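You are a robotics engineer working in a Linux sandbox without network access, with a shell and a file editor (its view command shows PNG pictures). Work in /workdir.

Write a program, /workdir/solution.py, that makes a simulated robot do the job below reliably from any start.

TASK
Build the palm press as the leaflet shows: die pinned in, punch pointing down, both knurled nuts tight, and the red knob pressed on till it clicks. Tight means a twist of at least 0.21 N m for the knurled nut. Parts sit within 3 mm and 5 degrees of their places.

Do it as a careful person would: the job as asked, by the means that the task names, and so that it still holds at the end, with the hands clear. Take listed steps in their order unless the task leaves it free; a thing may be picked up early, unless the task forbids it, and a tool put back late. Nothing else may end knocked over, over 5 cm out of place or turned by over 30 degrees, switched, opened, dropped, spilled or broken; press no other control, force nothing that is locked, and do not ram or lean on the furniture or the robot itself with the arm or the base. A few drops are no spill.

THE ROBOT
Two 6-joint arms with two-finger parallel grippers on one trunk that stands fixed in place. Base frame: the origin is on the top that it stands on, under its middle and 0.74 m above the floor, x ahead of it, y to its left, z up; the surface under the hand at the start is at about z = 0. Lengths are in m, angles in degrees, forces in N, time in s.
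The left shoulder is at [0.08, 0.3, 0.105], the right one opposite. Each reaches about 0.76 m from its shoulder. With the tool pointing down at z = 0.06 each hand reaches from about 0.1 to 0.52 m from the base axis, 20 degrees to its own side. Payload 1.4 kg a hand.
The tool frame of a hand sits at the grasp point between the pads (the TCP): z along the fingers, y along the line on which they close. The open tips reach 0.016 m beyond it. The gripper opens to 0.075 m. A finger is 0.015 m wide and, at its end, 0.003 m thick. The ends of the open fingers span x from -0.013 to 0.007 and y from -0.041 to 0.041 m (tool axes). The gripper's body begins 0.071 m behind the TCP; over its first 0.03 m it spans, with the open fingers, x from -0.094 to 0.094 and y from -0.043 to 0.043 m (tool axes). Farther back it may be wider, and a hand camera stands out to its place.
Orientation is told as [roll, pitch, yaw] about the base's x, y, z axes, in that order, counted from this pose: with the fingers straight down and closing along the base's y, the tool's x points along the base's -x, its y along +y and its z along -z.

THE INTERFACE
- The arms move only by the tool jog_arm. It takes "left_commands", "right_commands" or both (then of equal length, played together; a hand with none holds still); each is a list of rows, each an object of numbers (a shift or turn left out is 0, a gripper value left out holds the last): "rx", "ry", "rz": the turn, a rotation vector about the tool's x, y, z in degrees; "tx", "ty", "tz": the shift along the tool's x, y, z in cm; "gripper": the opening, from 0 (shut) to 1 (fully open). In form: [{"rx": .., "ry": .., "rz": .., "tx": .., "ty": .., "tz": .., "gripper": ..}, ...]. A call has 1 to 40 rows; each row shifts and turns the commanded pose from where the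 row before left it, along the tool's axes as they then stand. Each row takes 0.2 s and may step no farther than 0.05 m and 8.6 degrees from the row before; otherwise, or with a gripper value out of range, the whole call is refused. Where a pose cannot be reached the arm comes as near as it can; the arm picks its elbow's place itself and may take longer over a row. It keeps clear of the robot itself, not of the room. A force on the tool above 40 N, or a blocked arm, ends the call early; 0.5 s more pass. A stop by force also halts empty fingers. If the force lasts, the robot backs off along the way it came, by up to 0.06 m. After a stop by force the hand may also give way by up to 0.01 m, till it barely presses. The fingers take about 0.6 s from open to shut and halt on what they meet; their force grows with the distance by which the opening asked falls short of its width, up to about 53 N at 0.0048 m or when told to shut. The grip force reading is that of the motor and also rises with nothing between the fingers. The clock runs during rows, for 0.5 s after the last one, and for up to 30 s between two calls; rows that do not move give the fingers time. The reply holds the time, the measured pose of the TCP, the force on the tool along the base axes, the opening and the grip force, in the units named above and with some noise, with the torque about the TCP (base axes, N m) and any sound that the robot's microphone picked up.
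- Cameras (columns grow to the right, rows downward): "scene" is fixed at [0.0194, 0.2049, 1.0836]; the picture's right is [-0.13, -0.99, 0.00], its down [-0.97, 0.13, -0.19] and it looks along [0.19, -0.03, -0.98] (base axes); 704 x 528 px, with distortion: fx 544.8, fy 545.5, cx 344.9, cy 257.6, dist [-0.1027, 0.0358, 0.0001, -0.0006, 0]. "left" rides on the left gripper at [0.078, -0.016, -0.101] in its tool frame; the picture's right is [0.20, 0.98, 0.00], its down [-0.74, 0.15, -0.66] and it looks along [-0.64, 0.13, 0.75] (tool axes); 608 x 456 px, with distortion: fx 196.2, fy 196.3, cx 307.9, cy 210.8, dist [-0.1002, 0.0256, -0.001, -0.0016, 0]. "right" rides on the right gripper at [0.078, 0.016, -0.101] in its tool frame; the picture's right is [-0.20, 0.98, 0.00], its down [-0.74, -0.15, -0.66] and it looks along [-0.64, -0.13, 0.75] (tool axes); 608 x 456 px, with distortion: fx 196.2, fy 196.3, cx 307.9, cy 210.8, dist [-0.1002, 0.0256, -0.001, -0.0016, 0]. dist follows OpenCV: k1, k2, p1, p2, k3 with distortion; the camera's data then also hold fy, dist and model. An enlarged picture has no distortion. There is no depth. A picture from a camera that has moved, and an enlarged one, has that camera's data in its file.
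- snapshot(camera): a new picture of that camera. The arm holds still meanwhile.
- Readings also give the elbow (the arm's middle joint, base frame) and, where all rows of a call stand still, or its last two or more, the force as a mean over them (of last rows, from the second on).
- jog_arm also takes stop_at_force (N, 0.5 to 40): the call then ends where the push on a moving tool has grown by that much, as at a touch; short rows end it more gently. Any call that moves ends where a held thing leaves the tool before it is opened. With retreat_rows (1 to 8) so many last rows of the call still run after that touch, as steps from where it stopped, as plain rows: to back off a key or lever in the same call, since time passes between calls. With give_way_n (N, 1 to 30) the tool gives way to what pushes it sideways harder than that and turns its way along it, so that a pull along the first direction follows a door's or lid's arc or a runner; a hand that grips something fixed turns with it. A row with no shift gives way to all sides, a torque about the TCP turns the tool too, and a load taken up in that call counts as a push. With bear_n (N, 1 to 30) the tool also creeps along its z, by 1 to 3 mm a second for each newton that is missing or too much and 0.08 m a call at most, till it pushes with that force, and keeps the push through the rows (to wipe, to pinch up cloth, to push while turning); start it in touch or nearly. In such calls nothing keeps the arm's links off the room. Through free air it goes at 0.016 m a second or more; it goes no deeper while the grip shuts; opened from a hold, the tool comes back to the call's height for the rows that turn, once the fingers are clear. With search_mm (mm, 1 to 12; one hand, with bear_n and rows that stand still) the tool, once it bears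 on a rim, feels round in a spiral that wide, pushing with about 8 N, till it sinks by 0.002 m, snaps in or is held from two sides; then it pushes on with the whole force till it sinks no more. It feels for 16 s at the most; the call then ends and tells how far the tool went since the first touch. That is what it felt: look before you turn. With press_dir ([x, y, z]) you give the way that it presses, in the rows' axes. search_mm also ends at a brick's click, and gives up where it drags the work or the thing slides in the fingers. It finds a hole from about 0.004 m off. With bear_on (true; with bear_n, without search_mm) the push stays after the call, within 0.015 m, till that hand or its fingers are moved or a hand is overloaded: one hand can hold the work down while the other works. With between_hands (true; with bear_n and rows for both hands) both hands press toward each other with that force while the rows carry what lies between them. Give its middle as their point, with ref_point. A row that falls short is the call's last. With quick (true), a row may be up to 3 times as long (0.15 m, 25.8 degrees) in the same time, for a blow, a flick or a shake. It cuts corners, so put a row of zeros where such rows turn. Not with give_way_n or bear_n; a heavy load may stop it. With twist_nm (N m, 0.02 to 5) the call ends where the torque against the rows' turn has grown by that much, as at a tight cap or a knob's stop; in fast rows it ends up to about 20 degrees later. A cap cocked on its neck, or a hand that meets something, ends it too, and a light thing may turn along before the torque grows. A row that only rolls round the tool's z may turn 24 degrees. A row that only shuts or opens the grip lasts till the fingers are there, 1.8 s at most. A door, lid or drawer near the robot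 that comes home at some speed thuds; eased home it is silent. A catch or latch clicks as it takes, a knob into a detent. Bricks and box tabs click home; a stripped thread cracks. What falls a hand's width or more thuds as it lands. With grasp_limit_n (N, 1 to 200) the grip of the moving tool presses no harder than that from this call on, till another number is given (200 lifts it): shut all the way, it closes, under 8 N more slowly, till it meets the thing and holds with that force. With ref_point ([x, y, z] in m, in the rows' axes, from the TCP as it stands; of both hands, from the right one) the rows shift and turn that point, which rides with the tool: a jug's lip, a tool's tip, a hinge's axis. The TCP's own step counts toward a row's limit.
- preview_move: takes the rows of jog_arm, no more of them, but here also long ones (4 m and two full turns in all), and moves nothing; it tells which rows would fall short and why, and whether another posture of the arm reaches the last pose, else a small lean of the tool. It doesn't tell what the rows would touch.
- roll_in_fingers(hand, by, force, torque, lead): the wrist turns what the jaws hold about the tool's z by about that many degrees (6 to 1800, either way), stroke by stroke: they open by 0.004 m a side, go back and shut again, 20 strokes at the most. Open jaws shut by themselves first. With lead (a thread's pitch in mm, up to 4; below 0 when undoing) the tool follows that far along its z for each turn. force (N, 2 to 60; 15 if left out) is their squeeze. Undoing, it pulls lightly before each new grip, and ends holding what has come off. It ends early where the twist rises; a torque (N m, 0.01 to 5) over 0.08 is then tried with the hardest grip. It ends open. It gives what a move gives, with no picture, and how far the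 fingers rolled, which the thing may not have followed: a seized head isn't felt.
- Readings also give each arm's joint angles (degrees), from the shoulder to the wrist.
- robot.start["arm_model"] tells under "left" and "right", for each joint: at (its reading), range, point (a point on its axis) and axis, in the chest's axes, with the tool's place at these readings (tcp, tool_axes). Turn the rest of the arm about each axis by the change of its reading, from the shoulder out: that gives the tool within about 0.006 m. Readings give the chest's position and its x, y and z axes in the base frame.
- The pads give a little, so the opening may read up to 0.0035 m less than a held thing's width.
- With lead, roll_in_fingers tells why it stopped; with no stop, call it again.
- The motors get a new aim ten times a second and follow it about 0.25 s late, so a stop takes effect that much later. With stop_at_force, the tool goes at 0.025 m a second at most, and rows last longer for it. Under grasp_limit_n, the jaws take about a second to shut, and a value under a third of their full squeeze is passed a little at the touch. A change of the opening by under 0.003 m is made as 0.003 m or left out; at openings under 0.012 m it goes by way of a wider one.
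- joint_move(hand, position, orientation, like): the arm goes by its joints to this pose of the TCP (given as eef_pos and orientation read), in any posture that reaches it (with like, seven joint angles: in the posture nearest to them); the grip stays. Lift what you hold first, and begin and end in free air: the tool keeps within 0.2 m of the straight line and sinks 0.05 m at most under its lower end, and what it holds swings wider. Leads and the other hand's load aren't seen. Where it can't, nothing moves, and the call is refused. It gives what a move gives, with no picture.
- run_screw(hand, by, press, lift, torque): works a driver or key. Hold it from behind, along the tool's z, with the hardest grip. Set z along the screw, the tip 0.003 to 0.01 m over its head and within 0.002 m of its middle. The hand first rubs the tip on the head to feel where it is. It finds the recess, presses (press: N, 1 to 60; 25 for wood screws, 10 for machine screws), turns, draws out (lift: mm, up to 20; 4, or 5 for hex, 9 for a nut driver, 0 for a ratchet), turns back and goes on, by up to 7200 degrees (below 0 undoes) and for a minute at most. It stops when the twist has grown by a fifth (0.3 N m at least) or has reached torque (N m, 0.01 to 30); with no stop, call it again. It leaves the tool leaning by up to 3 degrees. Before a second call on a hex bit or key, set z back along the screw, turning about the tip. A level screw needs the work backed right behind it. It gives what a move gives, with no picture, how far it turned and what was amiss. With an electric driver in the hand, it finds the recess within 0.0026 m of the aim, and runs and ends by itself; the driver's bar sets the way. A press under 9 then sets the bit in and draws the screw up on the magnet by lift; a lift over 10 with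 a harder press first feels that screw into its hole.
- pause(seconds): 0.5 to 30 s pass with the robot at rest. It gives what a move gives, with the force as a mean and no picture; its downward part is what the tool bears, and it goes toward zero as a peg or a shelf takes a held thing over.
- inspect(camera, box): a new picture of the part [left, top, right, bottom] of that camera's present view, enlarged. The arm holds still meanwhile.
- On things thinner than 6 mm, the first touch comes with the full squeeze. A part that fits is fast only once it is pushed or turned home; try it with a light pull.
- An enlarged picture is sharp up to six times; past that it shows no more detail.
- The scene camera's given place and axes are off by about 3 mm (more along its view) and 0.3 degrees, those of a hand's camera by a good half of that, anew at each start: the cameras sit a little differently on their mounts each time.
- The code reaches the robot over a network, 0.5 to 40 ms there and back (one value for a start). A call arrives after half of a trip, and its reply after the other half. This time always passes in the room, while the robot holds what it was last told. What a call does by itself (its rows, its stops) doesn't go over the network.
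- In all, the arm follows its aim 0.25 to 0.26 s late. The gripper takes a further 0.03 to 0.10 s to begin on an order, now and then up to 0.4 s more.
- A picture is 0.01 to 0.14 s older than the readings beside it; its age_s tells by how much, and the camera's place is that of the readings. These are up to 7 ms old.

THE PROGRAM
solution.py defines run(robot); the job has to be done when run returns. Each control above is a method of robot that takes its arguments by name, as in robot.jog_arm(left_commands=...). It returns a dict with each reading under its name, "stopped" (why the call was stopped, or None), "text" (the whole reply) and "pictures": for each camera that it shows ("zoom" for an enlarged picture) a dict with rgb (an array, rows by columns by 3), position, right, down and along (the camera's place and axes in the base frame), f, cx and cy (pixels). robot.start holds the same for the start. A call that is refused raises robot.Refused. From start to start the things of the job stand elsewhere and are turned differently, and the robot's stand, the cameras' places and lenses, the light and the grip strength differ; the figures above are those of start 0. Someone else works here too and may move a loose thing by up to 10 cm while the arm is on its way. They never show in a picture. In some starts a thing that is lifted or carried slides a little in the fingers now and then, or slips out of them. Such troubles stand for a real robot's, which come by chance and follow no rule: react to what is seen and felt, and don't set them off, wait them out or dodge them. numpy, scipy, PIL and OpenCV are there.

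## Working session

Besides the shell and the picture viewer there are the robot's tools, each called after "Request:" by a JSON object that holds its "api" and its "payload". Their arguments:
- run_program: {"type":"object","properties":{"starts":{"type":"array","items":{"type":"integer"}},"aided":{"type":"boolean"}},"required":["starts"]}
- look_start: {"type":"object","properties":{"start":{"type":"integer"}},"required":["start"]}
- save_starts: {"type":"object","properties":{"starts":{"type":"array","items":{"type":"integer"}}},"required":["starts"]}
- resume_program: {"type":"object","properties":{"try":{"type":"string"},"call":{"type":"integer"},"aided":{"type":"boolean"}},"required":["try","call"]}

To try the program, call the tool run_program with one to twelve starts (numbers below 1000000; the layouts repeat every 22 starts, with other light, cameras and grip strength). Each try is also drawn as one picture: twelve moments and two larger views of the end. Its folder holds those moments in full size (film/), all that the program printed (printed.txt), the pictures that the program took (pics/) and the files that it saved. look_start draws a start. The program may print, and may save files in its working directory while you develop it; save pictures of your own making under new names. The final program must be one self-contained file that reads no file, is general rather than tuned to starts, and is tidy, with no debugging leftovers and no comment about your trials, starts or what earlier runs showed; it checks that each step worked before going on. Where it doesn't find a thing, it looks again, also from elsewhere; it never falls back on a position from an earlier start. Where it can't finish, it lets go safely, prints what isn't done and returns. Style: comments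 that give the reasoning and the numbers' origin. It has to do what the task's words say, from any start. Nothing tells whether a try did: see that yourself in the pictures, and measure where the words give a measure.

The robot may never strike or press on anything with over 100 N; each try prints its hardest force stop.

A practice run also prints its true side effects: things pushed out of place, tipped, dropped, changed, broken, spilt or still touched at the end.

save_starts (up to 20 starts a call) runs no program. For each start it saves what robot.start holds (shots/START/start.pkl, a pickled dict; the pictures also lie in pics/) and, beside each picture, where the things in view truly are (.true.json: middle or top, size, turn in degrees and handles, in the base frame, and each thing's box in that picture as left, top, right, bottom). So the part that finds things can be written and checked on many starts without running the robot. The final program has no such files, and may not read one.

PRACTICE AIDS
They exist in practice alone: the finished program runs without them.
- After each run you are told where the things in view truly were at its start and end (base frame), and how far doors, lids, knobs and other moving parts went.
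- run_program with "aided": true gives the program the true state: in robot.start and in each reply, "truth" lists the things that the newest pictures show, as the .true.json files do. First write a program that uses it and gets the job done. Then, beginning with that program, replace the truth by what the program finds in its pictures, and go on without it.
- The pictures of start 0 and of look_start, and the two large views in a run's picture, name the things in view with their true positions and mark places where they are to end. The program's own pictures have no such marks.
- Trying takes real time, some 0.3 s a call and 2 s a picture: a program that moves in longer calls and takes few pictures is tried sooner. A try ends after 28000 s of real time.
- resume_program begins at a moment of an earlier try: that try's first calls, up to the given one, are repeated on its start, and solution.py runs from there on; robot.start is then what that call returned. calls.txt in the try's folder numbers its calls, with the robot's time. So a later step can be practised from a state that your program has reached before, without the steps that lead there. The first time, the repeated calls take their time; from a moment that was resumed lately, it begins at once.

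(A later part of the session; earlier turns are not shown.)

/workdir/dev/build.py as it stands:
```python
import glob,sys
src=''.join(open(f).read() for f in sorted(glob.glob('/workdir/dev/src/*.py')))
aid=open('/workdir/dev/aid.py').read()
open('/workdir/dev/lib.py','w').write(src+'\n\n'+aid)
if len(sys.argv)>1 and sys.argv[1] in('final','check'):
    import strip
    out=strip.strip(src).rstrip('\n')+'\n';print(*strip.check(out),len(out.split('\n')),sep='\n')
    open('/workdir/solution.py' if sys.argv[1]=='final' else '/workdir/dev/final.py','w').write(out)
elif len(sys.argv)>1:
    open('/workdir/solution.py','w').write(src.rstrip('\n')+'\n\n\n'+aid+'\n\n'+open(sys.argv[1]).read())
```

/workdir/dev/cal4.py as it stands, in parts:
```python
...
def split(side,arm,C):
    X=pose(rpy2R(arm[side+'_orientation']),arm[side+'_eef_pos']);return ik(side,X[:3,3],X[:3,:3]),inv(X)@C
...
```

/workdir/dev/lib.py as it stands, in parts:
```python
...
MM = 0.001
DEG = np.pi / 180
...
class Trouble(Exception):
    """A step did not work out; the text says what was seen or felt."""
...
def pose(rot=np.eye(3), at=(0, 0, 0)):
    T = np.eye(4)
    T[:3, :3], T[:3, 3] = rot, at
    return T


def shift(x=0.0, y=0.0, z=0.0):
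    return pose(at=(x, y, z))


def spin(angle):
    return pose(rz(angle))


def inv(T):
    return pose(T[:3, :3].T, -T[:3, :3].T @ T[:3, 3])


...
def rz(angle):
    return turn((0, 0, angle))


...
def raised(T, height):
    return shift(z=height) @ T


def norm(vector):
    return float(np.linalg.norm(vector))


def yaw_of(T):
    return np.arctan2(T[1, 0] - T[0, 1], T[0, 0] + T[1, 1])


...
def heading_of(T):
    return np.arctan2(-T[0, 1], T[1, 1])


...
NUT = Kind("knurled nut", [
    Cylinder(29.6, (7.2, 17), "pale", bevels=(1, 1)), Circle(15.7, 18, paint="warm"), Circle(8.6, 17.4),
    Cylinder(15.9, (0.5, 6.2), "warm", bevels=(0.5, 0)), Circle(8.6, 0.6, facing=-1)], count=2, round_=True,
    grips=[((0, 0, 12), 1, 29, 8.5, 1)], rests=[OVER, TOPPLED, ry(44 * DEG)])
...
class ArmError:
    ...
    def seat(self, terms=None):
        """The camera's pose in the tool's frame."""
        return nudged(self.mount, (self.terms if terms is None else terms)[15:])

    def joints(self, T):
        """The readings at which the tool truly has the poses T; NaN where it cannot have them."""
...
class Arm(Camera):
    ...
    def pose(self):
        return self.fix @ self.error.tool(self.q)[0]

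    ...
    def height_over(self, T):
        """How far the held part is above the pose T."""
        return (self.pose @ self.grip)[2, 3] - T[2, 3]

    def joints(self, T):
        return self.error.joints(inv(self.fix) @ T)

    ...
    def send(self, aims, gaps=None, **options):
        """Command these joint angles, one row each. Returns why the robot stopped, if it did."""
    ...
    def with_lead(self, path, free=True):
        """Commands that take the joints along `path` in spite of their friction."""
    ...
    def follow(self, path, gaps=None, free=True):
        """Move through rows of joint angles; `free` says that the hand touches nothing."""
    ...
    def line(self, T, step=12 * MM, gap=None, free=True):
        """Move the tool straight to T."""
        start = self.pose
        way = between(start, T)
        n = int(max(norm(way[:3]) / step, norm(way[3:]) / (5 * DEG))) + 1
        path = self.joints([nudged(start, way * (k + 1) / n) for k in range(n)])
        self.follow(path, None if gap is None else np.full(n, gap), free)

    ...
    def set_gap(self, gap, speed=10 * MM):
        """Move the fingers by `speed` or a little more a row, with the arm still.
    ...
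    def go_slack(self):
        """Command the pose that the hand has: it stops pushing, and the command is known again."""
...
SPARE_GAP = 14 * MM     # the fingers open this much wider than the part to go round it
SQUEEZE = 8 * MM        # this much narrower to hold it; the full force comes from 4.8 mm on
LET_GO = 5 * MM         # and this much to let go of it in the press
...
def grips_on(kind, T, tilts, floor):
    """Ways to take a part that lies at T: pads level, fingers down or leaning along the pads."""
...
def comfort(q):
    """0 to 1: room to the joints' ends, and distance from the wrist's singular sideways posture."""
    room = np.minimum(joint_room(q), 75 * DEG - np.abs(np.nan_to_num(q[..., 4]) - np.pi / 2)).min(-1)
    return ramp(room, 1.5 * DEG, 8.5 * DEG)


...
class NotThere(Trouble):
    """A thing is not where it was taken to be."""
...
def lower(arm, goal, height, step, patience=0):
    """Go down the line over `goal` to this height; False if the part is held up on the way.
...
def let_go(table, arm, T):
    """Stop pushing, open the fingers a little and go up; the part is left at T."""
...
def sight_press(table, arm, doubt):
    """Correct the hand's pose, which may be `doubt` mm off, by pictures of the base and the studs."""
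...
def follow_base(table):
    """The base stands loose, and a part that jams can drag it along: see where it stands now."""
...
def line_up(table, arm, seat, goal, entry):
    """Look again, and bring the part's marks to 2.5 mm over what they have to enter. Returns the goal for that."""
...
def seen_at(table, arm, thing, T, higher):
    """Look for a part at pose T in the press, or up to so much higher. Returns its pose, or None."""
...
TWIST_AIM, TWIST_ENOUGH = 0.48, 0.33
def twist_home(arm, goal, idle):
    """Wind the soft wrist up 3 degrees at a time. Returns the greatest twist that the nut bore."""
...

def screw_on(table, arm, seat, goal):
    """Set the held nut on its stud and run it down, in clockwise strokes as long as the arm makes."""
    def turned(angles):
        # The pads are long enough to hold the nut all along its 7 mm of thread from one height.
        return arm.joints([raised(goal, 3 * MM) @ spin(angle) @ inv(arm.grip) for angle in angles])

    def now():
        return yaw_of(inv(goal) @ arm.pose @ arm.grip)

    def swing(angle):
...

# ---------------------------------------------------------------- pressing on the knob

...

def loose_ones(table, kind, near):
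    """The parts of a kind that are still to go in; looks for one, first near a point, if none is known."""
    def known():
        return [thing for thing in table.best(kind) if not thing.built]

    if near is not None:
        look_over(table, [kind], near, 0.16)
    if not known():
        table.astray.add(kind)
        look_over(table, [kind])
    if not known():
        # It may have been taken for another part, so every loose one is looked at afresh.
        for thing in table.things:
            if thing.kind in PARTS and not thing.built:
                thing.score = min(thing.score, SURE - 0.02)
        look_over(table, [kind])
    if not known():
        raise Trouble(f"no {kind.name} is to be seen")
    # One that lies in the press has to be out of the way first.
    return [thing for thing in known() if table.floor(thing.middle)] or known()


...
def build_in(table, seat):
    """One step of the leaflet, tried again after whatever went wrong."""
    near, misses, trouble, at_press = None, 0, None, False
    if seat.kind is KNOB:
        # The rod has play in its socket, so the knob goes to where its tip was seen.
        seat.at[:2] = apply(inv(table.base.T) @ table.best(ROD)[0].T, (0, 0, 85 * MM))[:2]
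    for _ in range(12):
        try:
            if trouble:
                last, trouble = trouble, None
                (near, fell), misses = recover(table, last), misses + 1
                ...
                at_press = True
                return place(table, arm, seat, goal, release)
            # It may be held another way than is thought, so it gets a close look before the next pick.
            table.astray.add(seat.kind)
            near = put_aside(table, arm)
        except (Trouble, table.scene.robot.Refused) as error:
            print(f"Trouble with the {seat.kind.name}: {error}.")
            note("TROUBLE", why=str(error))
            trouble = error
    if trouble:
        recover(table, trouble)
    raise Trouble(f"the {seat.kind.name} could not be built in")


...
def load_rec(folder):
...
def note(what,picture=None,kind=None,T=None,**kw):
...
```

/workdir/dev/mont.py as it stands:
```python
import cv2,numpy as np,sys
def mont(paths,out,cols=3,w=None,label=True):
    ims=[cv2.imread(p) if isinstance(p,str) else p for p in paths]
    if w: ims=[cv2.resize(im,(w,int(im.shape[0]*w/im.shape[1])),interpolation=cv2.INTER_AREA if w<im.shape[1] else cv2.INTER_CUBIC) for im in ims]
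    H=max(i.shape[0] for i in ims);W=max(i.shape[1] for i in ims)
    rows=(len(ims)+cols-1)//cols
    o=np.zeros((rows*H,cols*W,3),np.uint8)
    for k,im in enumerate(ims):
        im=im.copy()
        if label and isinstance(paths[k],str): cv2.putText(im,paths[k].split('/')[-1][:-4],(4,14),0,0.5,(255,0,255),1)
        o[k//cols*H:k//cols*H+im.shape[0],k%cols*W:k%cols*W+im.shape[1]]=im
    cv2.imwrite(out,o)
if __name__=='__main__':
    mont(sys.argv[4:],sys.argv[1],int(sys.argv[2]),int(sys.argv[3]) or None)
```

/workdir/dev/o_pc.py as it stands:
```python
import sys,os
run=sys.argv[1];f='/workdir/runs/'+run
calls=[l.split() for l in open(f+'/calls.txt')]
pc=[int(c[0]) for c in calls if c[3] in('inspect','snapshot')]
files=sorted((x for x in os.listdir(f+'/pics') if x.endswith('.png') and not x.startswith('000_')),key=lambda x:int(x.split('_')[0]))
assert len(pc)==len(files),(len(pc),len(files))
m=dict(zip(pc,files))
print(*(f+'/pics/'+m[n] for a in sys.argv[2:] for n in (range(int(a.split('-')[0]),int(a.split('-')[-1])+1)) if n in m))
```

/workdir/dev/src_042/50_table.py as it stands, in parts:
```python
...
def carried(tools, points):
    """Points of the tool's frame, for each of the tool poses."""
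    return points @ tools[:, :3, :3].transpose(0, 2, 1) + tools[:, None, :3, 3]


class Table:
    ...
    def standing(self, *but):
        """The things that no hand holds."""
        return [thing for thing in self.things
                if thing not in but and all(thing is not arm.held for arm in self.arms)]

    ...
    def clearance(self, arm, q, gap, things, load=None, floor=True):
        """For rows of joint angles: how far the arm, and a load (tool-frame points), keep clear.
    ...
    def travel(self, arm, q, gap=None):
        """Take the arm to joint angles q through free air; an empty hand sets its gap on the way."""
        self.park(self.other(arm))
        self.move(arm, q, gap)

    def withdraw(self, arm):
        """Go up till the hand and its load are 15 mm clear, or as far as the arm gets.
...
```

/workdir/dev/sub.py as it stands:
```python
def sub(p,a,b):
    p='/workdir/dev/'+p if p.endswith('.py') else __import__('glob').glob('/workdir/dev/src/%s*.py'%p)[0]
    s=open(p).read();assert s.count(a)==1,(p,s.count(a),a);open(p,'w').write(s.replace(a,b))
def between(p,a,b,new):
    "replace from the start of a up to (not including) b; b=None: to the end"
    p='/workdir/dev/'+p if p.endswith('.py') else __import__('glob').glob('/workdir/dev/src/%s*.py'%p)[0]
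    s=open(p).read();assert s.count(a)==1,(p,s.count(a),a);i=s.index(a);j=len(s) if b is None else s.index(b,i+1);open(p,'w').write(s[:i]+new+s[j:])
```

View /workdir/view/x.png

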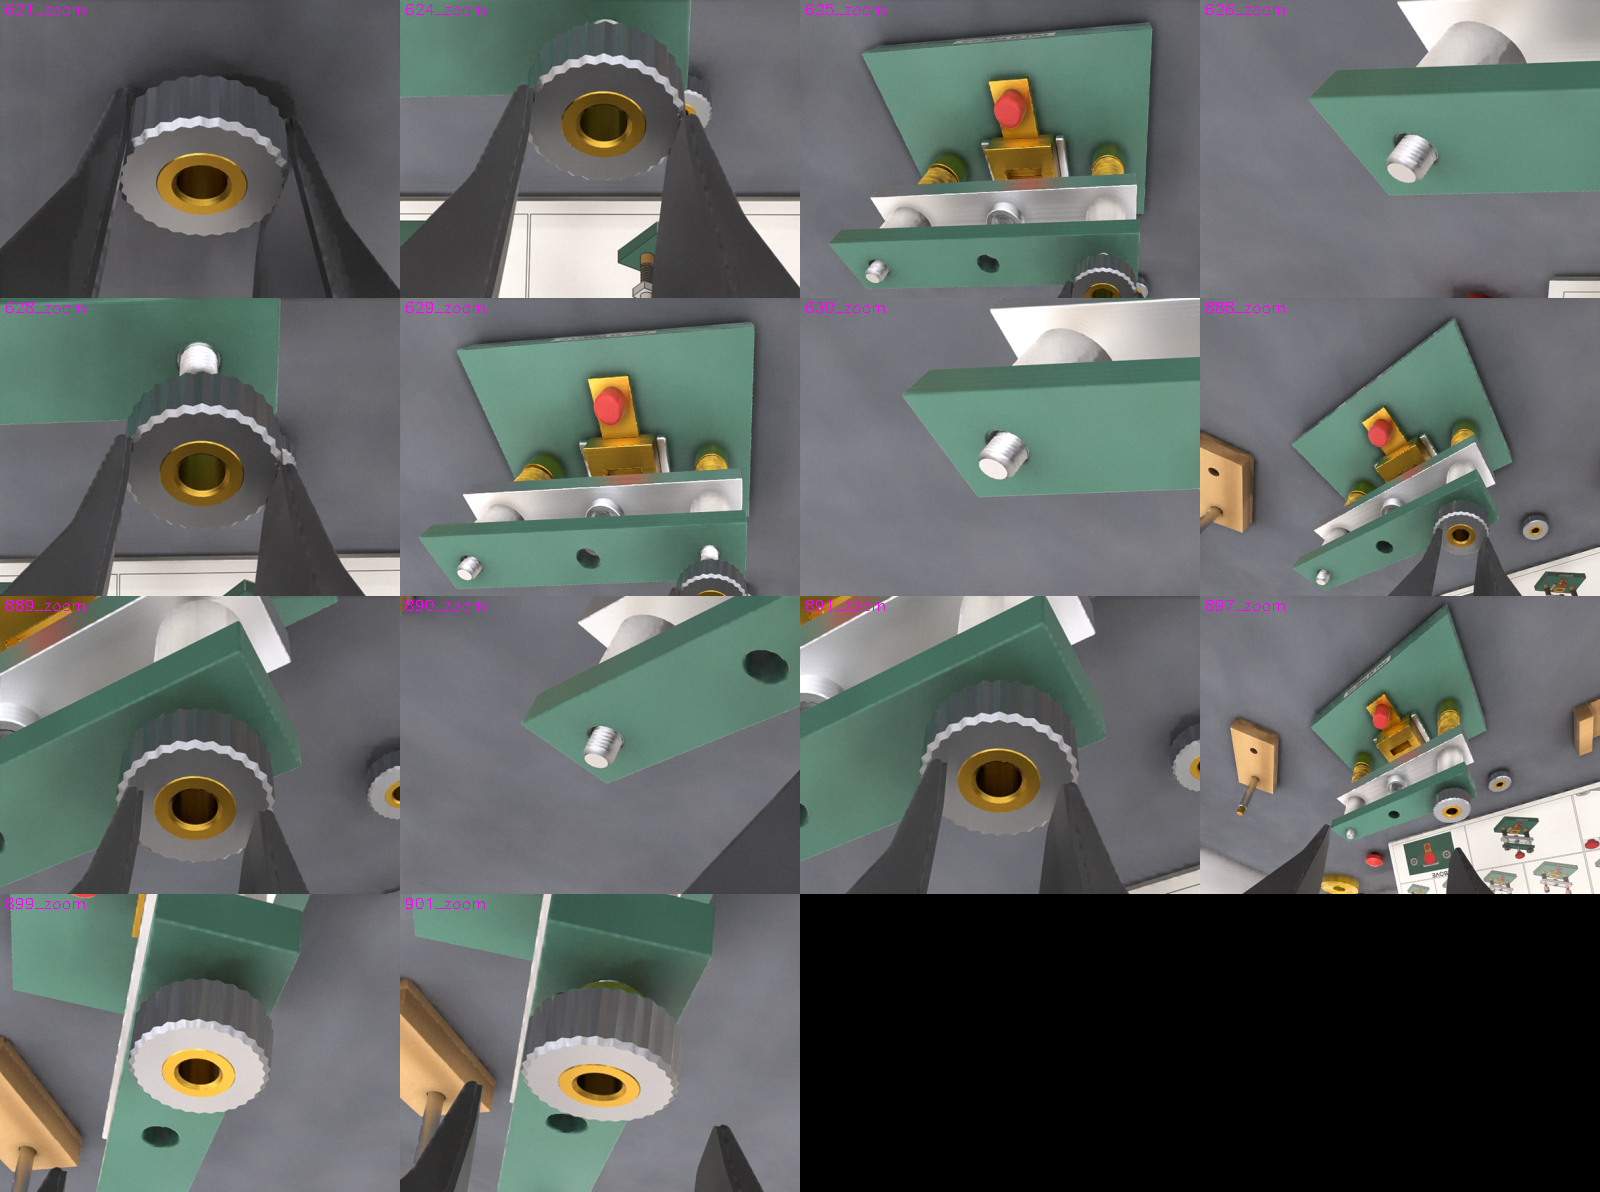

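```bash
cd /workdir/dev; grep -v "guess#\|base#" ../runs/043_start169/log.txt | grep -B8 -A42 "on stud" | cut -c1-190 | head -75
```

```text
572 shut  gap=27.4mm force=52.10 aim=[ 0.35  0.54 -0.81  0.28  0.35 -0.1 ] pulled=[-0.36 -0.16 -1.02  0.1  -0.17 -0.07]
573 held#216 knurled nut ag=0.66 moved=[-0.25 -0.05 -0.15 -0.04 -0.15 -0.  ] grip=[-0.06 -0.26  9.94]
574 seating  merit=650.47 release=0.00
576 held#217 knurled nut ag=0.67 moved=[ 0.05 -0.07 -0.02 -0.22 -0.07  0.  ] grip=[-0.1  -0.28  9.97]
581 held#221 knurled nut ag=0.67 moved=[-0.03  0.03  0.02  0.08 -0.   -0.  ] grip=[-0.07 -0.27  9.94]
591 start  off=[-0.05 -0.33  0.56 -0.02 -0.07 -0.02]
592 lower  aim=8.1mm off=[-0.07 -0.41 -0.5  -0.09  0.05  0.06] force=[1.8, -1.0, 1.1] push=1.0mm
593 lower  aim=4.6mm off=[ 0.29  0.11  2.87 -0.05 -0.17  0.08] force=[4.5, -2.3, 4.9] push=3.8mm
593 on stud  by=7.4mm
594 stroke  total=113.16 tq=0.08 why=None off=[  -0.27    0.16    6.95   -0.11   -0.58 -113.16]
598 stroke  total=304.33 tq=0.08 why=None off=[   0.3     1.08    3.48   -0.12    0.16 -113.16]
602 stroke  total=495.60 tq=0.04 why=None off=[   0.22    1.86    2.26    0.1     0.23 -113.27]
606 stroke  total=686.62 tq=0.07 why=None off=[   0.6     2.      1.42    0.23    0.65 -113.02]
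610 stroke  total=877.34 tq=0.1 why=None off=[   0.28    1.81    2.19    0.4     0.59 -112.71]
614 stroke  total=1068.30 tq=0.1 why=None off=[   0.84    2.42    2.11    0.53    0.14 -112.96]
618 stroke  total=1259.58 tq=0.1 why=None off=[  -0.17    1.3     1.98    0.07    0.35 -113.29]
622 stroke  total=1450.89 tq=0.12 why=None off=[   0.11    1.65    1.8     0.15    0.5  -113.31]
626 stroke  total=1641.97 tq=0.07 why=None off=[   0.37    1.61    1.85    0.23    0.28 -113.08]
630 stroke  total=1833.26 tq=0.08 why=None off=[   1.02    2.11    1.74    0.56    0.39 -113.29]
634 stroke  total=2024.19 tq=0.04 why=None off=[   0.95    2.28    1.21    0.46    0.73 -112.93]
638 stroke  total=2211.17 tq=0.65 why=None off=[   1.67    3.18    2.09    0.28    0.29 -108.98]
642 stroke  total=2398.76 tq=0.74 why=None off=[  -2.42   -1.8     2.79   -0.54    0.24 -109.59]
646 stroke  total=2487.22 tq=-0.01 why=stopped in row 17 (left hand): the held thing left the tool; the commanded pose is now the measured one off=[ 19.42  -9.16   4.22  -1.68  -4.45 -10.46]
650 twist  twist=0.34 lag=2.90 why=None
651 twist  twist=0.56 lag=4.29 why=None
661 after#228 knurled nut ag=0.57 off=[ 0.11 -0.   -0.34  0.01  0.32  0.  ] shown=0.95
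661 state  x=(11,)
661 =====plan knurled nut merit=698.95 at=[422.44 163.49   8.94] lean=0 how=('left', 0, 20, -30, 20, -29, 0)
663 lying#229 knurled nut merit=0.70 ag=0.63 moved=[ 2.63  1.63  0.75 -0.04  0.12 -0.  ] at=[425.08 165.13   9.69]
665 lying#230 knurled nut merit=0.73 ag=0.61 moved=[ 0.11  0.71  0.11  0.03 -0.05 -0.01] at=[425.18 165.84   9.8 ]
670 shut  gap=28.4mm force=54.10 aim=[-0.71  0.27  0.06 -0.06  0.18 -0.06] pulled=[-0.19  0.03 -1.73  0.15  0.26  0.  ]
671 held#231 knurled nut ag=0.71 moved=[-0.45 -0.2   0.45  0.15  0.1  -0.  ] grip=[-0.39 -0.41 10.55]
672 seating  merit=546.73 release=0.00
675 held#232 knurled nut ag=0.69 moved=[ 0.    0.03  0.01  0.09 -0.07 -0.  ] grip=[-0.38 -0.39 10.53]
679 held#235 knurled nut ag=0.70 moved=[ 0.08 -0.01 -0.05  0.03 -0.03 -0.  ] grip=[-0.44 -0.37 10.6 ]
685 start  off=[-0.35  0.09  0.09 -0.07  0.07 -0.03]
686 lower  aim=7.6mm off=[-0.68 -0.24  1.15  0.04 -0.33 -0.14] force=[2.5, -3.2, 2.1] push=-0.1mm
687 lower  aim=5.7mm off=[ 0.43  0.58  1.84  0.   -0.19  0.03] force=[0.1, -0.5, 2.7] push=0.4mm
688 lower  aim=4.6mm off=[-0.05  0.18  2.99  0.01 -0.2   0.03] force=[2.9, -2.4, 6.6] push=3.2mm
688 on stud  by=7.6mm
689 stroke  total=95.25 tq=0.06 why=None off=[  0.91   1.15   7.18   0.03  -0.51 -95.25]
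693 stroke  total=250.78 tq=0.1 why=None off=[  0.15   0.02   4.02  -0.27  -0.25 -95.53]
697 stroke  total=406.41 tq=0.1 why=None off=[ -0.08  -0.02   4.33  -0.38  -0.27 -95.63]
701 stroke  total=561.79 tq=0.07 why=None off=[ -0.97  -1.1    3.38  -0.15  -0.12 -95.37]
705 stroke  total=717.39 tq=0.1 why=None off=[ -1.03  -0.48   2.72  -0.19  -0.01 -95.61]
709 stroke  total=873.01 tq=0.05 why=None off=[ -0.87  -0.94   3.29  -0.78  -0.03 -95.62]
713 stroke  total=1028.74 tq=0.14 why=None off=[ -1.18   0.05   2.23  -0.4    0.37 -95.73]
717 stroke  total=1184.54 tq=0.11 why=None off=[ -1.83  -1.61   2.31  -0.41  -0.06 -95.8 ]
721 stroke  total=1340.72 tq=0.08 why=None off=[ -0.49   0.56   2.6    0.06   0.27 -96.18]
725 stroke  total=1496.94 tq=0.06 why=None off=[ -0.75   0.05   1.69   0.16   0.4  -96.22]
729 stroke  total=1653.32 tq=0.12 why=None off=[ -0.94   0.14   1.58   0.18   0.29 -96.38]
733 stroke  total=1683.32 tq=-0.06 why=stopped in row 5 (left hand): the torque grew by the amount asked; the commanded pose is now the measured one off=[ 4.51  1.81  4.75 -0.31 -0.39 45.28]
737 twist  twist=-0.04 lag=1.74 why=None
738 twist  twist=-0.03 lag=2.10 why=None
739 twist  twist=-0.04 lag=1.97 why=None
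740 twist  twist=0.0 lag=1.65 why=None
741 twist  twist=-0.06 lag=1.78 why=None
742 twist  twist=-0.01 lag=1.86 why=None
743 twist  twist=-0.01 lag=1.53 why=None
744 twist  twist=-0.03 lag=1.67 why=None
745 twist  twist=-0.07 lag=1.94 why=None
746 twist  twist=-0.02 lag=1.98 why=None
747 twist  twist=-0.05 lag=1.92 why=None
748 twist  twist=0.0 lag=1.69 why=None
749 twist  twist=-0.05 lag=1.63 why=None
750 twist  twist=-0.06 lag=1.17 why=None
751 twist  twist=-0.04 lag=1.65 why=None
756 stroke  total=1839.47 tq=0.11 why=None off=[  0.39   1.07   3.47   1.06   0.58 -96.15]
760 stroke  total=1995.62 tq=0.01 why=None off=[  0.88   1.53   3.86   1.07  -0.06 -96.15]
764 stroke  total=2151.33 tq=0.19 why=None off=[  0.48   1.27   3.55   0.87   0.43 -95.71]
768 stroke  total=2181.33 tq=0.07 why=stopped in row 7 (left hand): the torque grew by the amount asked; the commanded pose is now the measured one off=[ 4.51  0.82  4.03 -0.97 -0.8  33.75]
772 twist  twist=0.06 lag=1.50 why=None
773 twist  twist=0.0 lag=1.24 why=None
774 twist  twist=0.15 lag=1.88 why=None
775 twist  twist=0.4 lag=3.05 why=None
```

```bash
cd /workdir/dev; ls ../runs/042_start165/film; python3 mont.py /workdir/view/x.png 4 400 $(python3 o_pc.py 042_start165 764-780 794-800) ../runs/042_start165/film/0[5-7]* ../runs/042_start165/film/11*
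```

```text
00_0s.png
01_69s.png
02_231s.png
03_457s.png
04_865s.png
05_1184s.png
06_1816s.png
07_2487s.png
08_3062s.png
09_3580s.png
10_4404s.png
11_5067s.png
```

View /workdir/view/x.png

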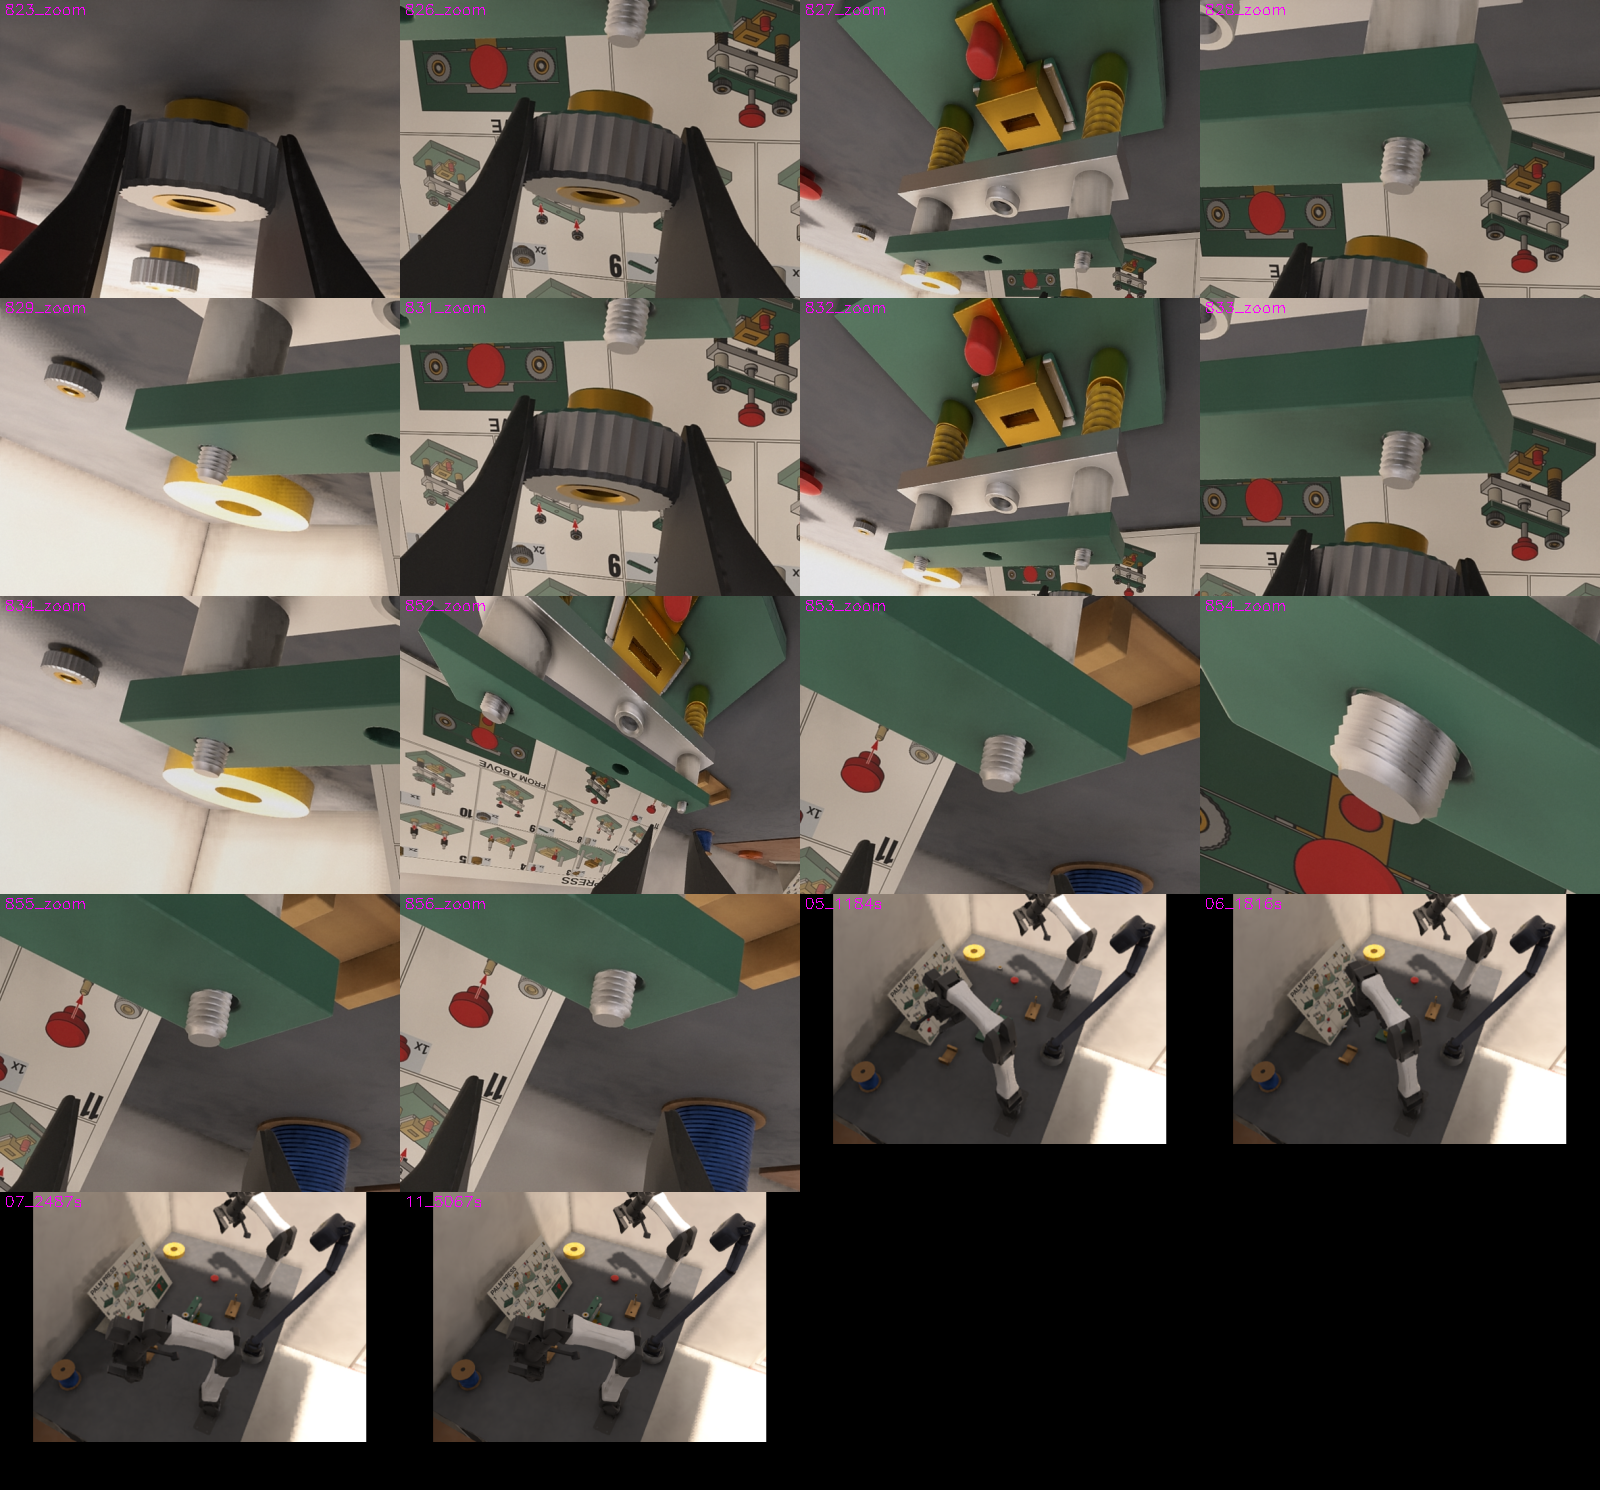

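```bash
cd /workdir/dev; cat > o_turns.py <<'E'
from lib import *
import glob,re
for f in sorted(glob.glob('/workdir/runs/04[13]_*')+glob.glob('/workdir/runs/038_*')):
    L=open(f+'/log.txt').read().split('\n');rec={n:r for n,_,_,r in load_rec(f)}
    starts=[(int(l.split()[0]),l.split('by=')[1]) for l in L if ' on stud' in l]
    for a,by in starts:
        b=min([int(l.split()[0]) for l in L if (' after#' in l or 'TROUBLE' in l) and int(l.split()[0])>a])
        def nut(n,near):
            ts=[t for t in rec[n].get('truth',[]) if 'nut' in t['name'] and t['centre'][2]>.14]
            return ts
        ts=[t for t in nut(a,0) if t['centre'][2]>.152]
        if not ts: print(f[-12:],a,'no truth');continue
        c=np.array(ts[0]['centre']);yaw=ts[0]['yaw'];tot=0;tr=[]
        for n in range(a,b):
            t=[t for t in nut(n,0) if norm(np.array(t['centre'])[:2]-c[:2])<.02]
            if not t: continue
            t=t[0];d=(yaw-t['yaw']+40)%360-40;tot+=d;yaw=t['yaw']
            if n-a in(0,1,2,3,5): tr.append('%d,%d,%d/%s'%(*np.round((np.array(t['centre'])-c*[1,1,0])*1000),t['tilt']))
        print(f[-12:],a,by,'%.2f'%(tot/360),'end %d,%d'%tuple(np.round((np.array(t[0]['centre'] if isinstance(t,list) else t['centre'])-c)[:2]*1000)) if t else '',*tr)
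E
python3 o_turns.py
```

```text
038_start113 656 6.6mm 6.17 end 0,0 0,0,157/1 0,0,156/0 0,0,156/0 0,0,156/0 0,0,156/0
038_start124 701 7.7mm 6.08 end 0,0 0,0,157/0 0,0,156/0 0,0,156/0 0,0,156/0 0,0,156/0
038_start124 808 7.5mm 6.09 end 0,0 0,0,157/0 0,0,156/0 0,0,156/0 0,0,156/0 0,0,156/0
038_start129 786 7.4mm 6.09 end 0,0 0,0,157/0 0,0,156/0 0,0,156/0 0,0,156/0 0,0,156/0
038_start129 890 7.7mm 6.12 end 0,0 0,0,157/0 0,0,156/0 0,0,156/0 0,0,156/0 0,0,156/0
038_start139 652 7.0mm 6.11 end 0,0 0,0,157/0 0,0,156/0 0,0,156/0 0,0,156/0 0,0,156/0
038_start139 800 7.6mm 6.14 end 0,0 0,0,157/1 0,0,156/0 0,0,156/0 0,0,156/0 0,0,156/0
038_start140 606 7.6mm 6.08 end 0,0 0,0,157/0 0,0,156/0 0,0,156/0 0,0,156/0 0,0,156/0
038_start140 710 6.8mm 6.11 end 0,0 0,0,157/0 0,0,156/0 0,0,156/0 0,0,156/0 0,0,156/0
038_start141 613 7.2mm 6.09 end 0,0 0,0,157/0 0,0,156/0 0,0,156/0 0,0,156/0 0,0,156/0
038_start141 719 7.6mm 6.14 end 0,0 0,0,157/1 0,0,156/0 0,0,156/0 0,0,156/0 0,0,156/0
038_start142 644 7.2mm 6.15 end 0,0 0,0,157/1 0,0,156/0 0,0,156/0 0,0,156/0 0,0,156/0
038_start142 815 8.3mm 6.14 end 0,0 0,0,157/1 0,0,156/0 0,0,156/0 0,0,156/0 0,0,156/0
038_start143 659 7.5mm 6.14 end 0,0 0,0,157/0 0,0,156/0 0,0,156/0 0,0,156/0 0,0,156/0
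038_start143 769 6.8mm 6.09 end 0,0 0,0,157/0 0,0,156/0 0,0,156/0 0,0,156/0 0,0,156/0
038_start145 643 7.6mm 6.13 end 0,0 0,0,157/0 0,0,156/0 0,0,156/0 0,0,156/0 0,0,156/0
038_start145 756 7.4mm 6.11 end 0,0 0,0,157/0 0,0,156/0 0,0,156/0 0,0,156/0 0,0,156/0
038_start146 741 7.4mm 6.09 end 0,0 0,0,157/0 0,0,156/0 0,0,156/0 0,0,156/0 0,0,156/0
038_start146 857 8.1mm 6.14 end 0,0 0,0,157/1 0,0,156/0 0,0,156/0 0,0,156/0 0,0,156/0
038_start147 552 7.4mm 6.11 end 0,0 0,0,157/0 0,0,156/0 0,0,156/0 0,0,156/0 0,0,156/0
038_start147 666 8.3mm 6.13 end 0,0 0,0,157/1 0,0,156/0 0,0,156/0 0,0,156/0 0,0,156/0
041_start148 739 8.4mm 6.10 end 0,0 0,0,157/0 0,0,156/0 0,0,156/0 0,0,156/0 0,0,156/0
041_start148 900 7.5mm 6.11 end 0,0 0,0,157/0 0,0,156/0 0,0,156/0 0,0,156/0 0,0,156/0
041_start149 710 6.8mm 6.12 end 0,0 0,0,157/0 0,0,156/0 0,0,156/0 0,0,156/0 0,0,156/0
041_start149 831 7.4mm 6.16 end 0,0 0,0,157/1 0,0,156/0 0,0,156/0 0,0,156/0 0,0,156/0
041_start150 648 6.7mm 6.12 end 0,0 0,0,157/0 0,0,156/0 0,0,156/0 0,0,156/0 0,0,156/0
041_start150 752 7.7mm 6.39 end -1,-2 0,0,157/1 -1,-2,157/0 -1,-2,157/0 -1,-2,157/0 -1,-2,156/0
041_start151 705 7.7mm 6.11 end 0,0 0,0,157/0 0,0,156/0 0,0,156/0 0,0,156/0 0,0,156/0
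041_start151 816 8.0mm 6.09 end 0,0 0,0,157/0 0,0,156/0 0,0,156/0 0,0,156/0 0,0,156/0
041_start152 617 no truth
041_start152 720 7.1mm 6.10 end 0,0 0,0,157/0 0,0,156/0 0,0,156/0 0,0,156/0 0,0,156/0
041_start153 686 7.6mm 6.08 end 0,0 0,0,157/0 0,0,156/0 0,0,156/0 0,0,156/0 0,0,156/0
041_start153 821 7.6mm 6.13 end 0,0 0,0,157/1 0,0,156/0 0,0,156/0 0,0,156/0 0,0,156/0
041_start154 600 6.8mm 6.10 end 0,0 0,0,157/0 0,0,156/0 0,0,156/0 0,0,156/0 0,0,156/0
041_start154 690 7.9mm 6.13 end -1,0 0,0,157/0 -1,0,156/0 -1,0,156/0 -1,0,156/0 -1,0,156/0
041_start155 660 7.4mm 6.12 end 0,0 0,0,157/1 0,0,156/0 0,0,156/0 0,0,156/0 0,0,156/0
041_start155 813 7.1mm 6.11 end 0,0 0,0,157/0 0,0,156/0 0,0,156/0 0,0,156/0 0,0,156/0
041_start156 611 6.4mm 6.11 end 0,0 0,0,157/0 0,0,156/0 0,0,156/0 0,0,156/0 0,0,156/0
041_start156 731 7.7mm 6.14 end 0,0 0,0,157/1 0,0,156/0 0,0,156/0 0,0,156/0 0,0,156/0
041_start157 605 7.2mm 6.09 end 0,0 0,0,157/0 0,0,156/0 0,0,156/0 0,0,156/0 0,0,156/0
041_start157 718 7.6mm 6.11 end 0,0 0,0,157/0 0,0,156/0 0,0,156/0 0,0,156/0 0,0,156/0
041_start158 641 9.0mm 6.14 end 0,0 0,0,157/1 0,0,156/0 0,0,156/0 0,0,156/0 0,0,156/0
041_start158 796 7.2mm 6.12 end 0,0 0,0,157/0 0,0,156/0 0,0,156/0 0,0,156/0 0,0,156/0
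041_start159 639 7.8mm 6.11 end 0,0 0,0,157/0 0,0,156/0 0,0,156/0 0,0,156/0 0,0,156/0
041_start159 743 7.7mm 6.10 end 0,0 0,0,157/0 0,0,156/0 0,0,156/0 0,0,156/0 0,0,156/0
043_start165 676 7.1mm 6.15 end 0,0 0,0,157/0 0,0,156/0 0,0,156/0 0,0,156/0 0,0,156/0
043_start165 793 7.5mm 6.10 end 0,0 0,0,157/0 0,0,156/0 0,0,156/0 0,0,156/0 0,0,156/0
043_start168 654 7.8mm 6.12 end 0,0 0,0,157/0 0,0,156/0 0,0,156/0 0,0,156/0 0,0,156/0
043_start168 824 8.4mm 6.13 end 0,0 0,0,157/3 0,0,156/0 0,0,156/0 0,0,156/0 0,0,156/0
043_start169 593 7.4mm 6.10 end 0,0 0,0,157/0 0,0,156/0 0,0,156/0 0,0,156/0 0,0,156/0
043_start169 688 7.6mm 6.14 end 0,0 0,0,157/0 0,0,156/0 0,0,156/0 0,0,156/0 0,0,156/0
```

```bash
cd /workdir/dev; python3 - <<'E'
from sub import *
between('80','def screw_on(table, arm, seat, goal):','# ---------------------------------------------------------------- pressing on the knob','''def round_stud(arm, goal, angles, height=3 * MM):
    """Joint angles that turn the hand round the stud; from 3 mm up, the pads reach all along the 7 mm of thread."""
    return arm.joints([raised(goal, height) @ spin(angle) @ inv(arm.grip) for angle in angles])


def stud_angle(arm, goal):
    return yaw_of(inv(goal) @ arm.pose @ arm.grip)


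def room_to_turn(table, arm, goal):
    """The angles round the stud at which a clockwise stroke can begin and end."""
    angles = np.arange(120, -150, -6) * DEG
    q = round_stud(arm, goal, angles)
    barred = (comfort(q[:, None]) < 0.3) | (
        table.clearance(arm, np.nan_to_num(q), arm.width + 9 * MM, table.standing()) < 0)
    return (angles[barred & (angles > 0)].min(initial=126 * DEG) - 6 * DEG,
            angles[barred & (angles < 0)].max(initial=-150 * DEG) + 6 * DEG)


def stroke(arm, goal, first, last):
    """Turn the nut clockwise between these angles. Returns why the robot stopped, if it did."""
    path = round_stud(arm, goal, np.arange(first, last - DEG, -6 * DEG))
    return arm.send(arm.with_lead(path, free=False), twist_nm=0.3)


def start_nut(table, arm, seat, goal):
    """Set the held nut on its stud and turn it, till a light pull shows that the thread has caught.

    The stud's tip finds the bore from 1.3 mm off; a nut that lies beside that would fall once let go.
    """
    last = room_to_turn(table, arm, goal)[1]
    if last > -45 * DEG:
        raise Trouble("the hand has no room to turn the nut")
    for aside in ((0, 0), (0, 0), (1.5, 0), (-1.5, 0), (0, 1.5), (0, -1.5)):
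        aim = pose(at=rz(heading_of(goal @ inv(arm.grip))) @ [*aside, 0] * MM) @ goal
        line_up(table, arm, seat, aim, seat.entries[0])
        lower(arm, aim, 0, 3 * MM, 2)
        note("on stud", by=arm.height_over(goal))
        stroke(arm, aim, 0, last)
        # Asking for 8 mm more is a pull of about 7 N.
        height = arm.height_over(goal)
        path = arm.joints([raised(arm.pose, up * MM) for up in (3, 6, 8, 8, 8)])
        stopped = arm.send(arm.with_lead(path, free=False))
        note("pull", height=height, rose=arm.height_over(goal) - height, off=between(goal, arm.pose @ arm.grip), f=arm.reply[arm.side + "_contact_force"], why=stopped)
        if stopped or arm.height_over(goal) < height + 4 * MM:
            return arm.go_slack()
        arm.follow(round_stud(arm, goal, np.linspace(stud_angle(arm, goal), 0, 20), seat.hover))
    raise Trouble("the nut's thread does not catch")


def full_grip(table, arm, goal):
    """From here on take the nut deep between the pads, however it slid in them while it was carried."""
    slid = inv(arm.grip)
    grips = [grip.T for grip in grips_on(NUT, goal, range(-10, 41, 10), 0)]
    for T in [*sorted(grips, key=lambda T: norm(between(T, slid)[3:]))[:6], slid]:
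        arm.grip = inv(T)
        if room_to_turn(table, arm, goal)[1] < -45 * DEG:
            break


def run_down(table, arm, goal):
    """Turn the started nut, in strokes as long as the arm makes, till it bears the twist."""
    def swing(angle):
        """With open fingers, turn the hand round the stud to this angle."""
        arm.set_gap(arm.width + 9 * MM, 30 * MM)
        now = stud_angle(arm, goal)
        # A swing that ends short only makes the next stroke shorter.
        with contextlib.suppress(Trouble):
            arm.follow(round_stud(arm, goal, np.linspace(now, angle, int(abs(angle - now) / (8 * DEG)) + 2)))

    def regrip(angle):
        swing(angle)
        arm.set_gap(arm.width - SQUEEZE, 30 * MM)
        if not arm.holding:
            raise Trouble("the fingers miss the nut")

    first, last = room_to_turn(table, arm, goal)
    total, idle = 0, []
    # The thread is 6 turns long.
    while total < 8 * 2 * np.pi:
        regrip(first)
        stopped = stroke(arm, goal, first, last)
        total += max(first - stud_angle(arm, goal), 0)
        torque = arm.reply[arm.side + "_torque"][2]
        note("stroke", total=total / DEG, tq=str(torque), why=stopped, off=between(goal, arm.pose @ arm.grip))
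        # A nut that gets tight at the very end of a stroke does not stop it.
        if stopped or torque > TWIST_ENOUGH:
            regrip(min(first, last + 70 * DEG))
            borne = twist_home(arm, goal, np.clip(np.median(idle or [0.15]), 0.05, 0.3))
            if borne > TWIST_ENOUGH:
                print(f"The nut is tight: it bore {borne:.2f} N m.")
                return swing(0)
            total += 45 * DEG
        else:
            idle.append(torque)
    raise Trouble("the nut turns without getting tight")


def return_to_nut(table, arm, seat, goal):
    """Let go of the started nut, see where the press stands now, and come down on it afresh.

    Returns the goal, which has moved along with the press.
    """
    nut, turned, gap = arm.held, inv(seat.T) @ goal, arm.width + SPARE_GAP
    arm.go_slack()
    arm.set_gap(gap)
    nut.T, arm.held = raised(goal, 3 * MM), None
    try:
        table.withdraw(arm)
        follow_base(table)
        nut.T = raised(seat.T @ turned, 3 * MM)
        table.travel(arm, arm.error.joints(raised(nut.T, 25 * MM) @ inv(arm.grip))[0], gap)
        sight_press(table, arm, 2)
        arm.line(nut.T @ inv(arm.grip), 6 * MM)
    finally:
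        arm.held = nut
    return seat.T @ turned


def screw_on(table, arm, seat, goal):
    """Start the held nut and tighten it. Once on its thread it is never pulled at: that would drag the press."""
    start_nut(table, arm, seat, goal)
    full_grip(table, arm, goal)
    for attempt in range(4):
        try:
            if attempt:
                goal = return_to_nut(table, arm, seat, goal)
            run_down(table, arm, goal)
            return goal
        except Trouble as trouble:
            print(f"Trouble with the {NUT.name}: {trouble}.")
            note("TROUBLE", why=str(trouble))
    nut = arm.held
    arm.set_gap(arm.width + LET_GO)
    let_go(table, arm, goal)
    if seen_at(table, arm, nut, goal, seat.entries[0]) is None:
        table.astray.add(NUT)
        raise NotThere("the nut is no longer on its stud", nut)
    raise RuntimeError("a nut is on its stud, but does not get tight")


''')
sub('90','''        screw_on(table, arm, seat, goal)
''','''        goal = screw_on(table, arm, seat, goal)
''')
E
grep -n "def lose" -A6 src/50_table.py; cat mkres.sh; cat t_res.py; grep state ../runs/043_start16[59]/log.txt | tail -12
```

```text
80:    def lose(self, thing, near):
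81-        """Forget a part that has fallen or tipped near this point, which is returned."""
82-        self.things.remove(thing)
83-        self.astray.add(thing.kind)
84-        return near
85-
86-    def floor(self, points):
#!/bin/bash
# mkres.sh RUN CALL [steps] [python line run before] : solution.py that goes on from a saved state
cat > t_res.py <<F
def run(robot):
    robot=NOTE['robot']=Rec(robot,limit=2400,calls=$2+1200);NOTE['keep']=True;NOTE['log']=open('log.txt','w');t0=time.process_time()
    table,first=load_state('$1',$2)
    try:
        ${4:-pass}
        for number,seat in list(enumerate(seats_of(table)))[first:first+${3:-20}]:
            save_state(table,number);build_in(table,seat)
        print('done')
    except (Exception,Watchdog) as e: print('CRASH',repr(e),traceback.format_exc()[-700:])
    print('cpu',round(time.process_time()-t0),'real',round(time.time()-robot.t0))
F
python3 build.py t_res.py
def run(robot):
    robot=NOTE['robot']=Rec(robot,limit=2400,calls=578+1200);NOTE['keep']=True;NOTE['log']=open('log.txt','w');t0=time.process_time()
    table,first=load_state('038_start139',578)
    try:
        mv=pose(at=table.base.T[:3,3])@shift(.003,-.002)@spin(3.5*DEG)@pose(at=-table.base.T[:3,3]);[setattr(t,'T',mv@t.T) for t in table.things if t.built or t is table.base]
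        for number,seat in list(enumerate(seats_of(table)))[first:first+1]:
            save_state(table,number);build_in(table,seat)
        print('done')
    except (Exception,Watchdog) as e: print('CRASH',repr(e),traceback.format_exc()[-700:])
    print('cpu',round(time.process_time()-t0),'real',round(time.time()-robot.t0))
../runs/043_start169/log.txt:132 state  x=(1,)
../runs/043_start169/log.txt:184 state  x=(2,)
../runs/043_start169/log.txt:232 state  x=(3,)
../runs/043_start169/log.txt:296 state  x=(4,)
../runs/043_start169/log.txt:337 state  x=(5,)
../runs/043_start169/log.txt:381 state  x=(6,)
../runs/043_start169/log.txt:432 state  x=(7,)
../runs/043_start169/log.txt:474 state  x=(8,)
../runs/043_start169/log.txt:519 state  x=(9,)
../runs/043_start169/log.txt:563 state  x=(10,)
../runs/043_start169/log.txt:661 state  x=(11,)
../runs/043_start169/log.txt:785 state  x=(12,)
```

```bash
cd /workdir/dev; python3 - <<'E'
from sub import *
sub('90','''def loose_ones(table, kind, near):''','''class Unseen(Trouble):
    """A part is nowhere on the table."""


def loose_ones(table, kind, near):''')
sub('90','raise Trouble(f"no {kind.name} is to be seen")','raise Unseen(f"no {kind.name} is to be seen")')
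sub('90','near, misses, trouble, at_press = None, 0, None, False','near, misses, searches, trouble, at_press = None, 0, 0, None, False')
sub('90','''            trouble = error
''','''            trouble, searches = error, searches + isinstance(error, Unseen)
            if searches > 1:
                break
''')
E
cat >> aid.py <<'E'

def provoke():
    "test: the first two starts of a nut are aimed wrongly, and the 7th stroke fails"
    g=globals();st=g['stroke'];lu=g['lower'];C=dict(s=0,l=0)
    def lower2(arm,goal,*a):
        if arm.held.kind is NUT and goal[2,3]>.1:
            C['l']+=1
            if C['l'] in(1,2,5):
                C['g']=arm.grip;arm.grip=shift(*{1:(.003,0),2:(0,.0022),5:(-.002,0)}[C['l']])@arm.grip
        return lu(arm,goal,*a)
    def stroke2(arm,*a):
        C['s']+=1
        if C['s']==7: raise Trouble('provoked')
        return st(arm,*a)
    g['lower'],g['stroke']=lower2,stroke2
E
./mkres.sh 043_start169 563 2 "provoke()"
```

```text
(no output)
```

Request:
{"api": "resume_program", "payload": {"try": "043_start169", "call": 563, "aided": true}}

```text
start 169: the program ran to its end; ended at 1337 s after 254 calls; force stops 0; side effects: none; picture: runs/044_start169/film.png
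truly, at the start (base frame, m): brass die middle [0.254, 0.433, 0.01], turned -72.0 degrees; red die pin middle [0.338, -0.144, 0.018], turned -164.0 degrees; ram plate middle [0.449, 0.338, 0.019], turned 79.0 degrees; green crosshead middle [0.347, -0.289, 0.006], turned 137.0 degrees; brass collar middle [0.362, 0.409, 0.01], turned -69.0 degrees; yellow press spring middle [0.298, 0.23, 0.02], turned 86.0 degrees; white spacer middle [0.078, 0.062, 0.014], turned 22.0 degrees; brass collar middle [0.222, 0.263, 0.01], turned -173.0 degrees; yellow press spring middle [0.14, 0.437, 0.02], turned 65.0 degrees; white spacer middle [0.064, -0.125, 0.014], turned -125.0 degrees; red palm knob middle [0.531, -0.149, 0.015], turned -69.0 degrees; knurled nut middle [0.434, 0.159, 0.009], turned -89.0 degrees; knurled nut middle [0.308, -0.07, 0.009], turned 50.0 degrees; wooden rest middle [0.405, 0.29, 0.012], turned -90.0 degrees; press base middle [0.285, 0.08, 0.074], turned -90.0 degrees; yellow webbing roll middle [0.625, -0.37, 0.013], turned -90.0 degrees
truly, at the end (base frame, m): brass die middle [0.28, 0.08, 0.034], turned -91.0 degrees; red die pin middle [0.259, 0.08, 0.031], turned -163.0 degrees; ram plate middle [0.296, 0.08, 0.087], turned -90.0 degrees; green crosshead middle [0.297, 0.08, 0.134], turned -90.0 degrees; push rod middle [0.236, -0.147, 0.049], turned -60.0 degrees; brass collar middle [0.297, 0.138, 0.034], turned -119.0 degrees; yellow press spring middle [0.297, 0.138, 0.064], turned 72.0 degrees; white spacer middle [0.297, 0.022, 0.112], turned 97.0 degrees; brass collar middle [0.297, 0.021, 0.034], turned 81.0 degrees; white spacer middle [0.297, 0.138, 0.112], turned -48.0 degrees; red palm knob middle [0.531, -0.149, 0.015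], turned -69.0 degrees; knurled nut middle [0.297, 0.022, 0.149], turned -120.0 degrees; knurled nut middle [0.297, 0.138, 0.149], turned 56.0 degrees; press base middle [0.285, 0.08, 0.074], turned -90.0 degrees; pin block middle [0.223, -0.124, 0.011], turned -60.0 degrees; leaflet middle [0.603, 0.119, 0.133], turned -91.0 degrees
Trouble with the knurled nut: provoked.
The nut is tight: it bore 0.67 N m.
The nut is tight: it bore 0.53 N m.
done
cpu 12 real 672
```

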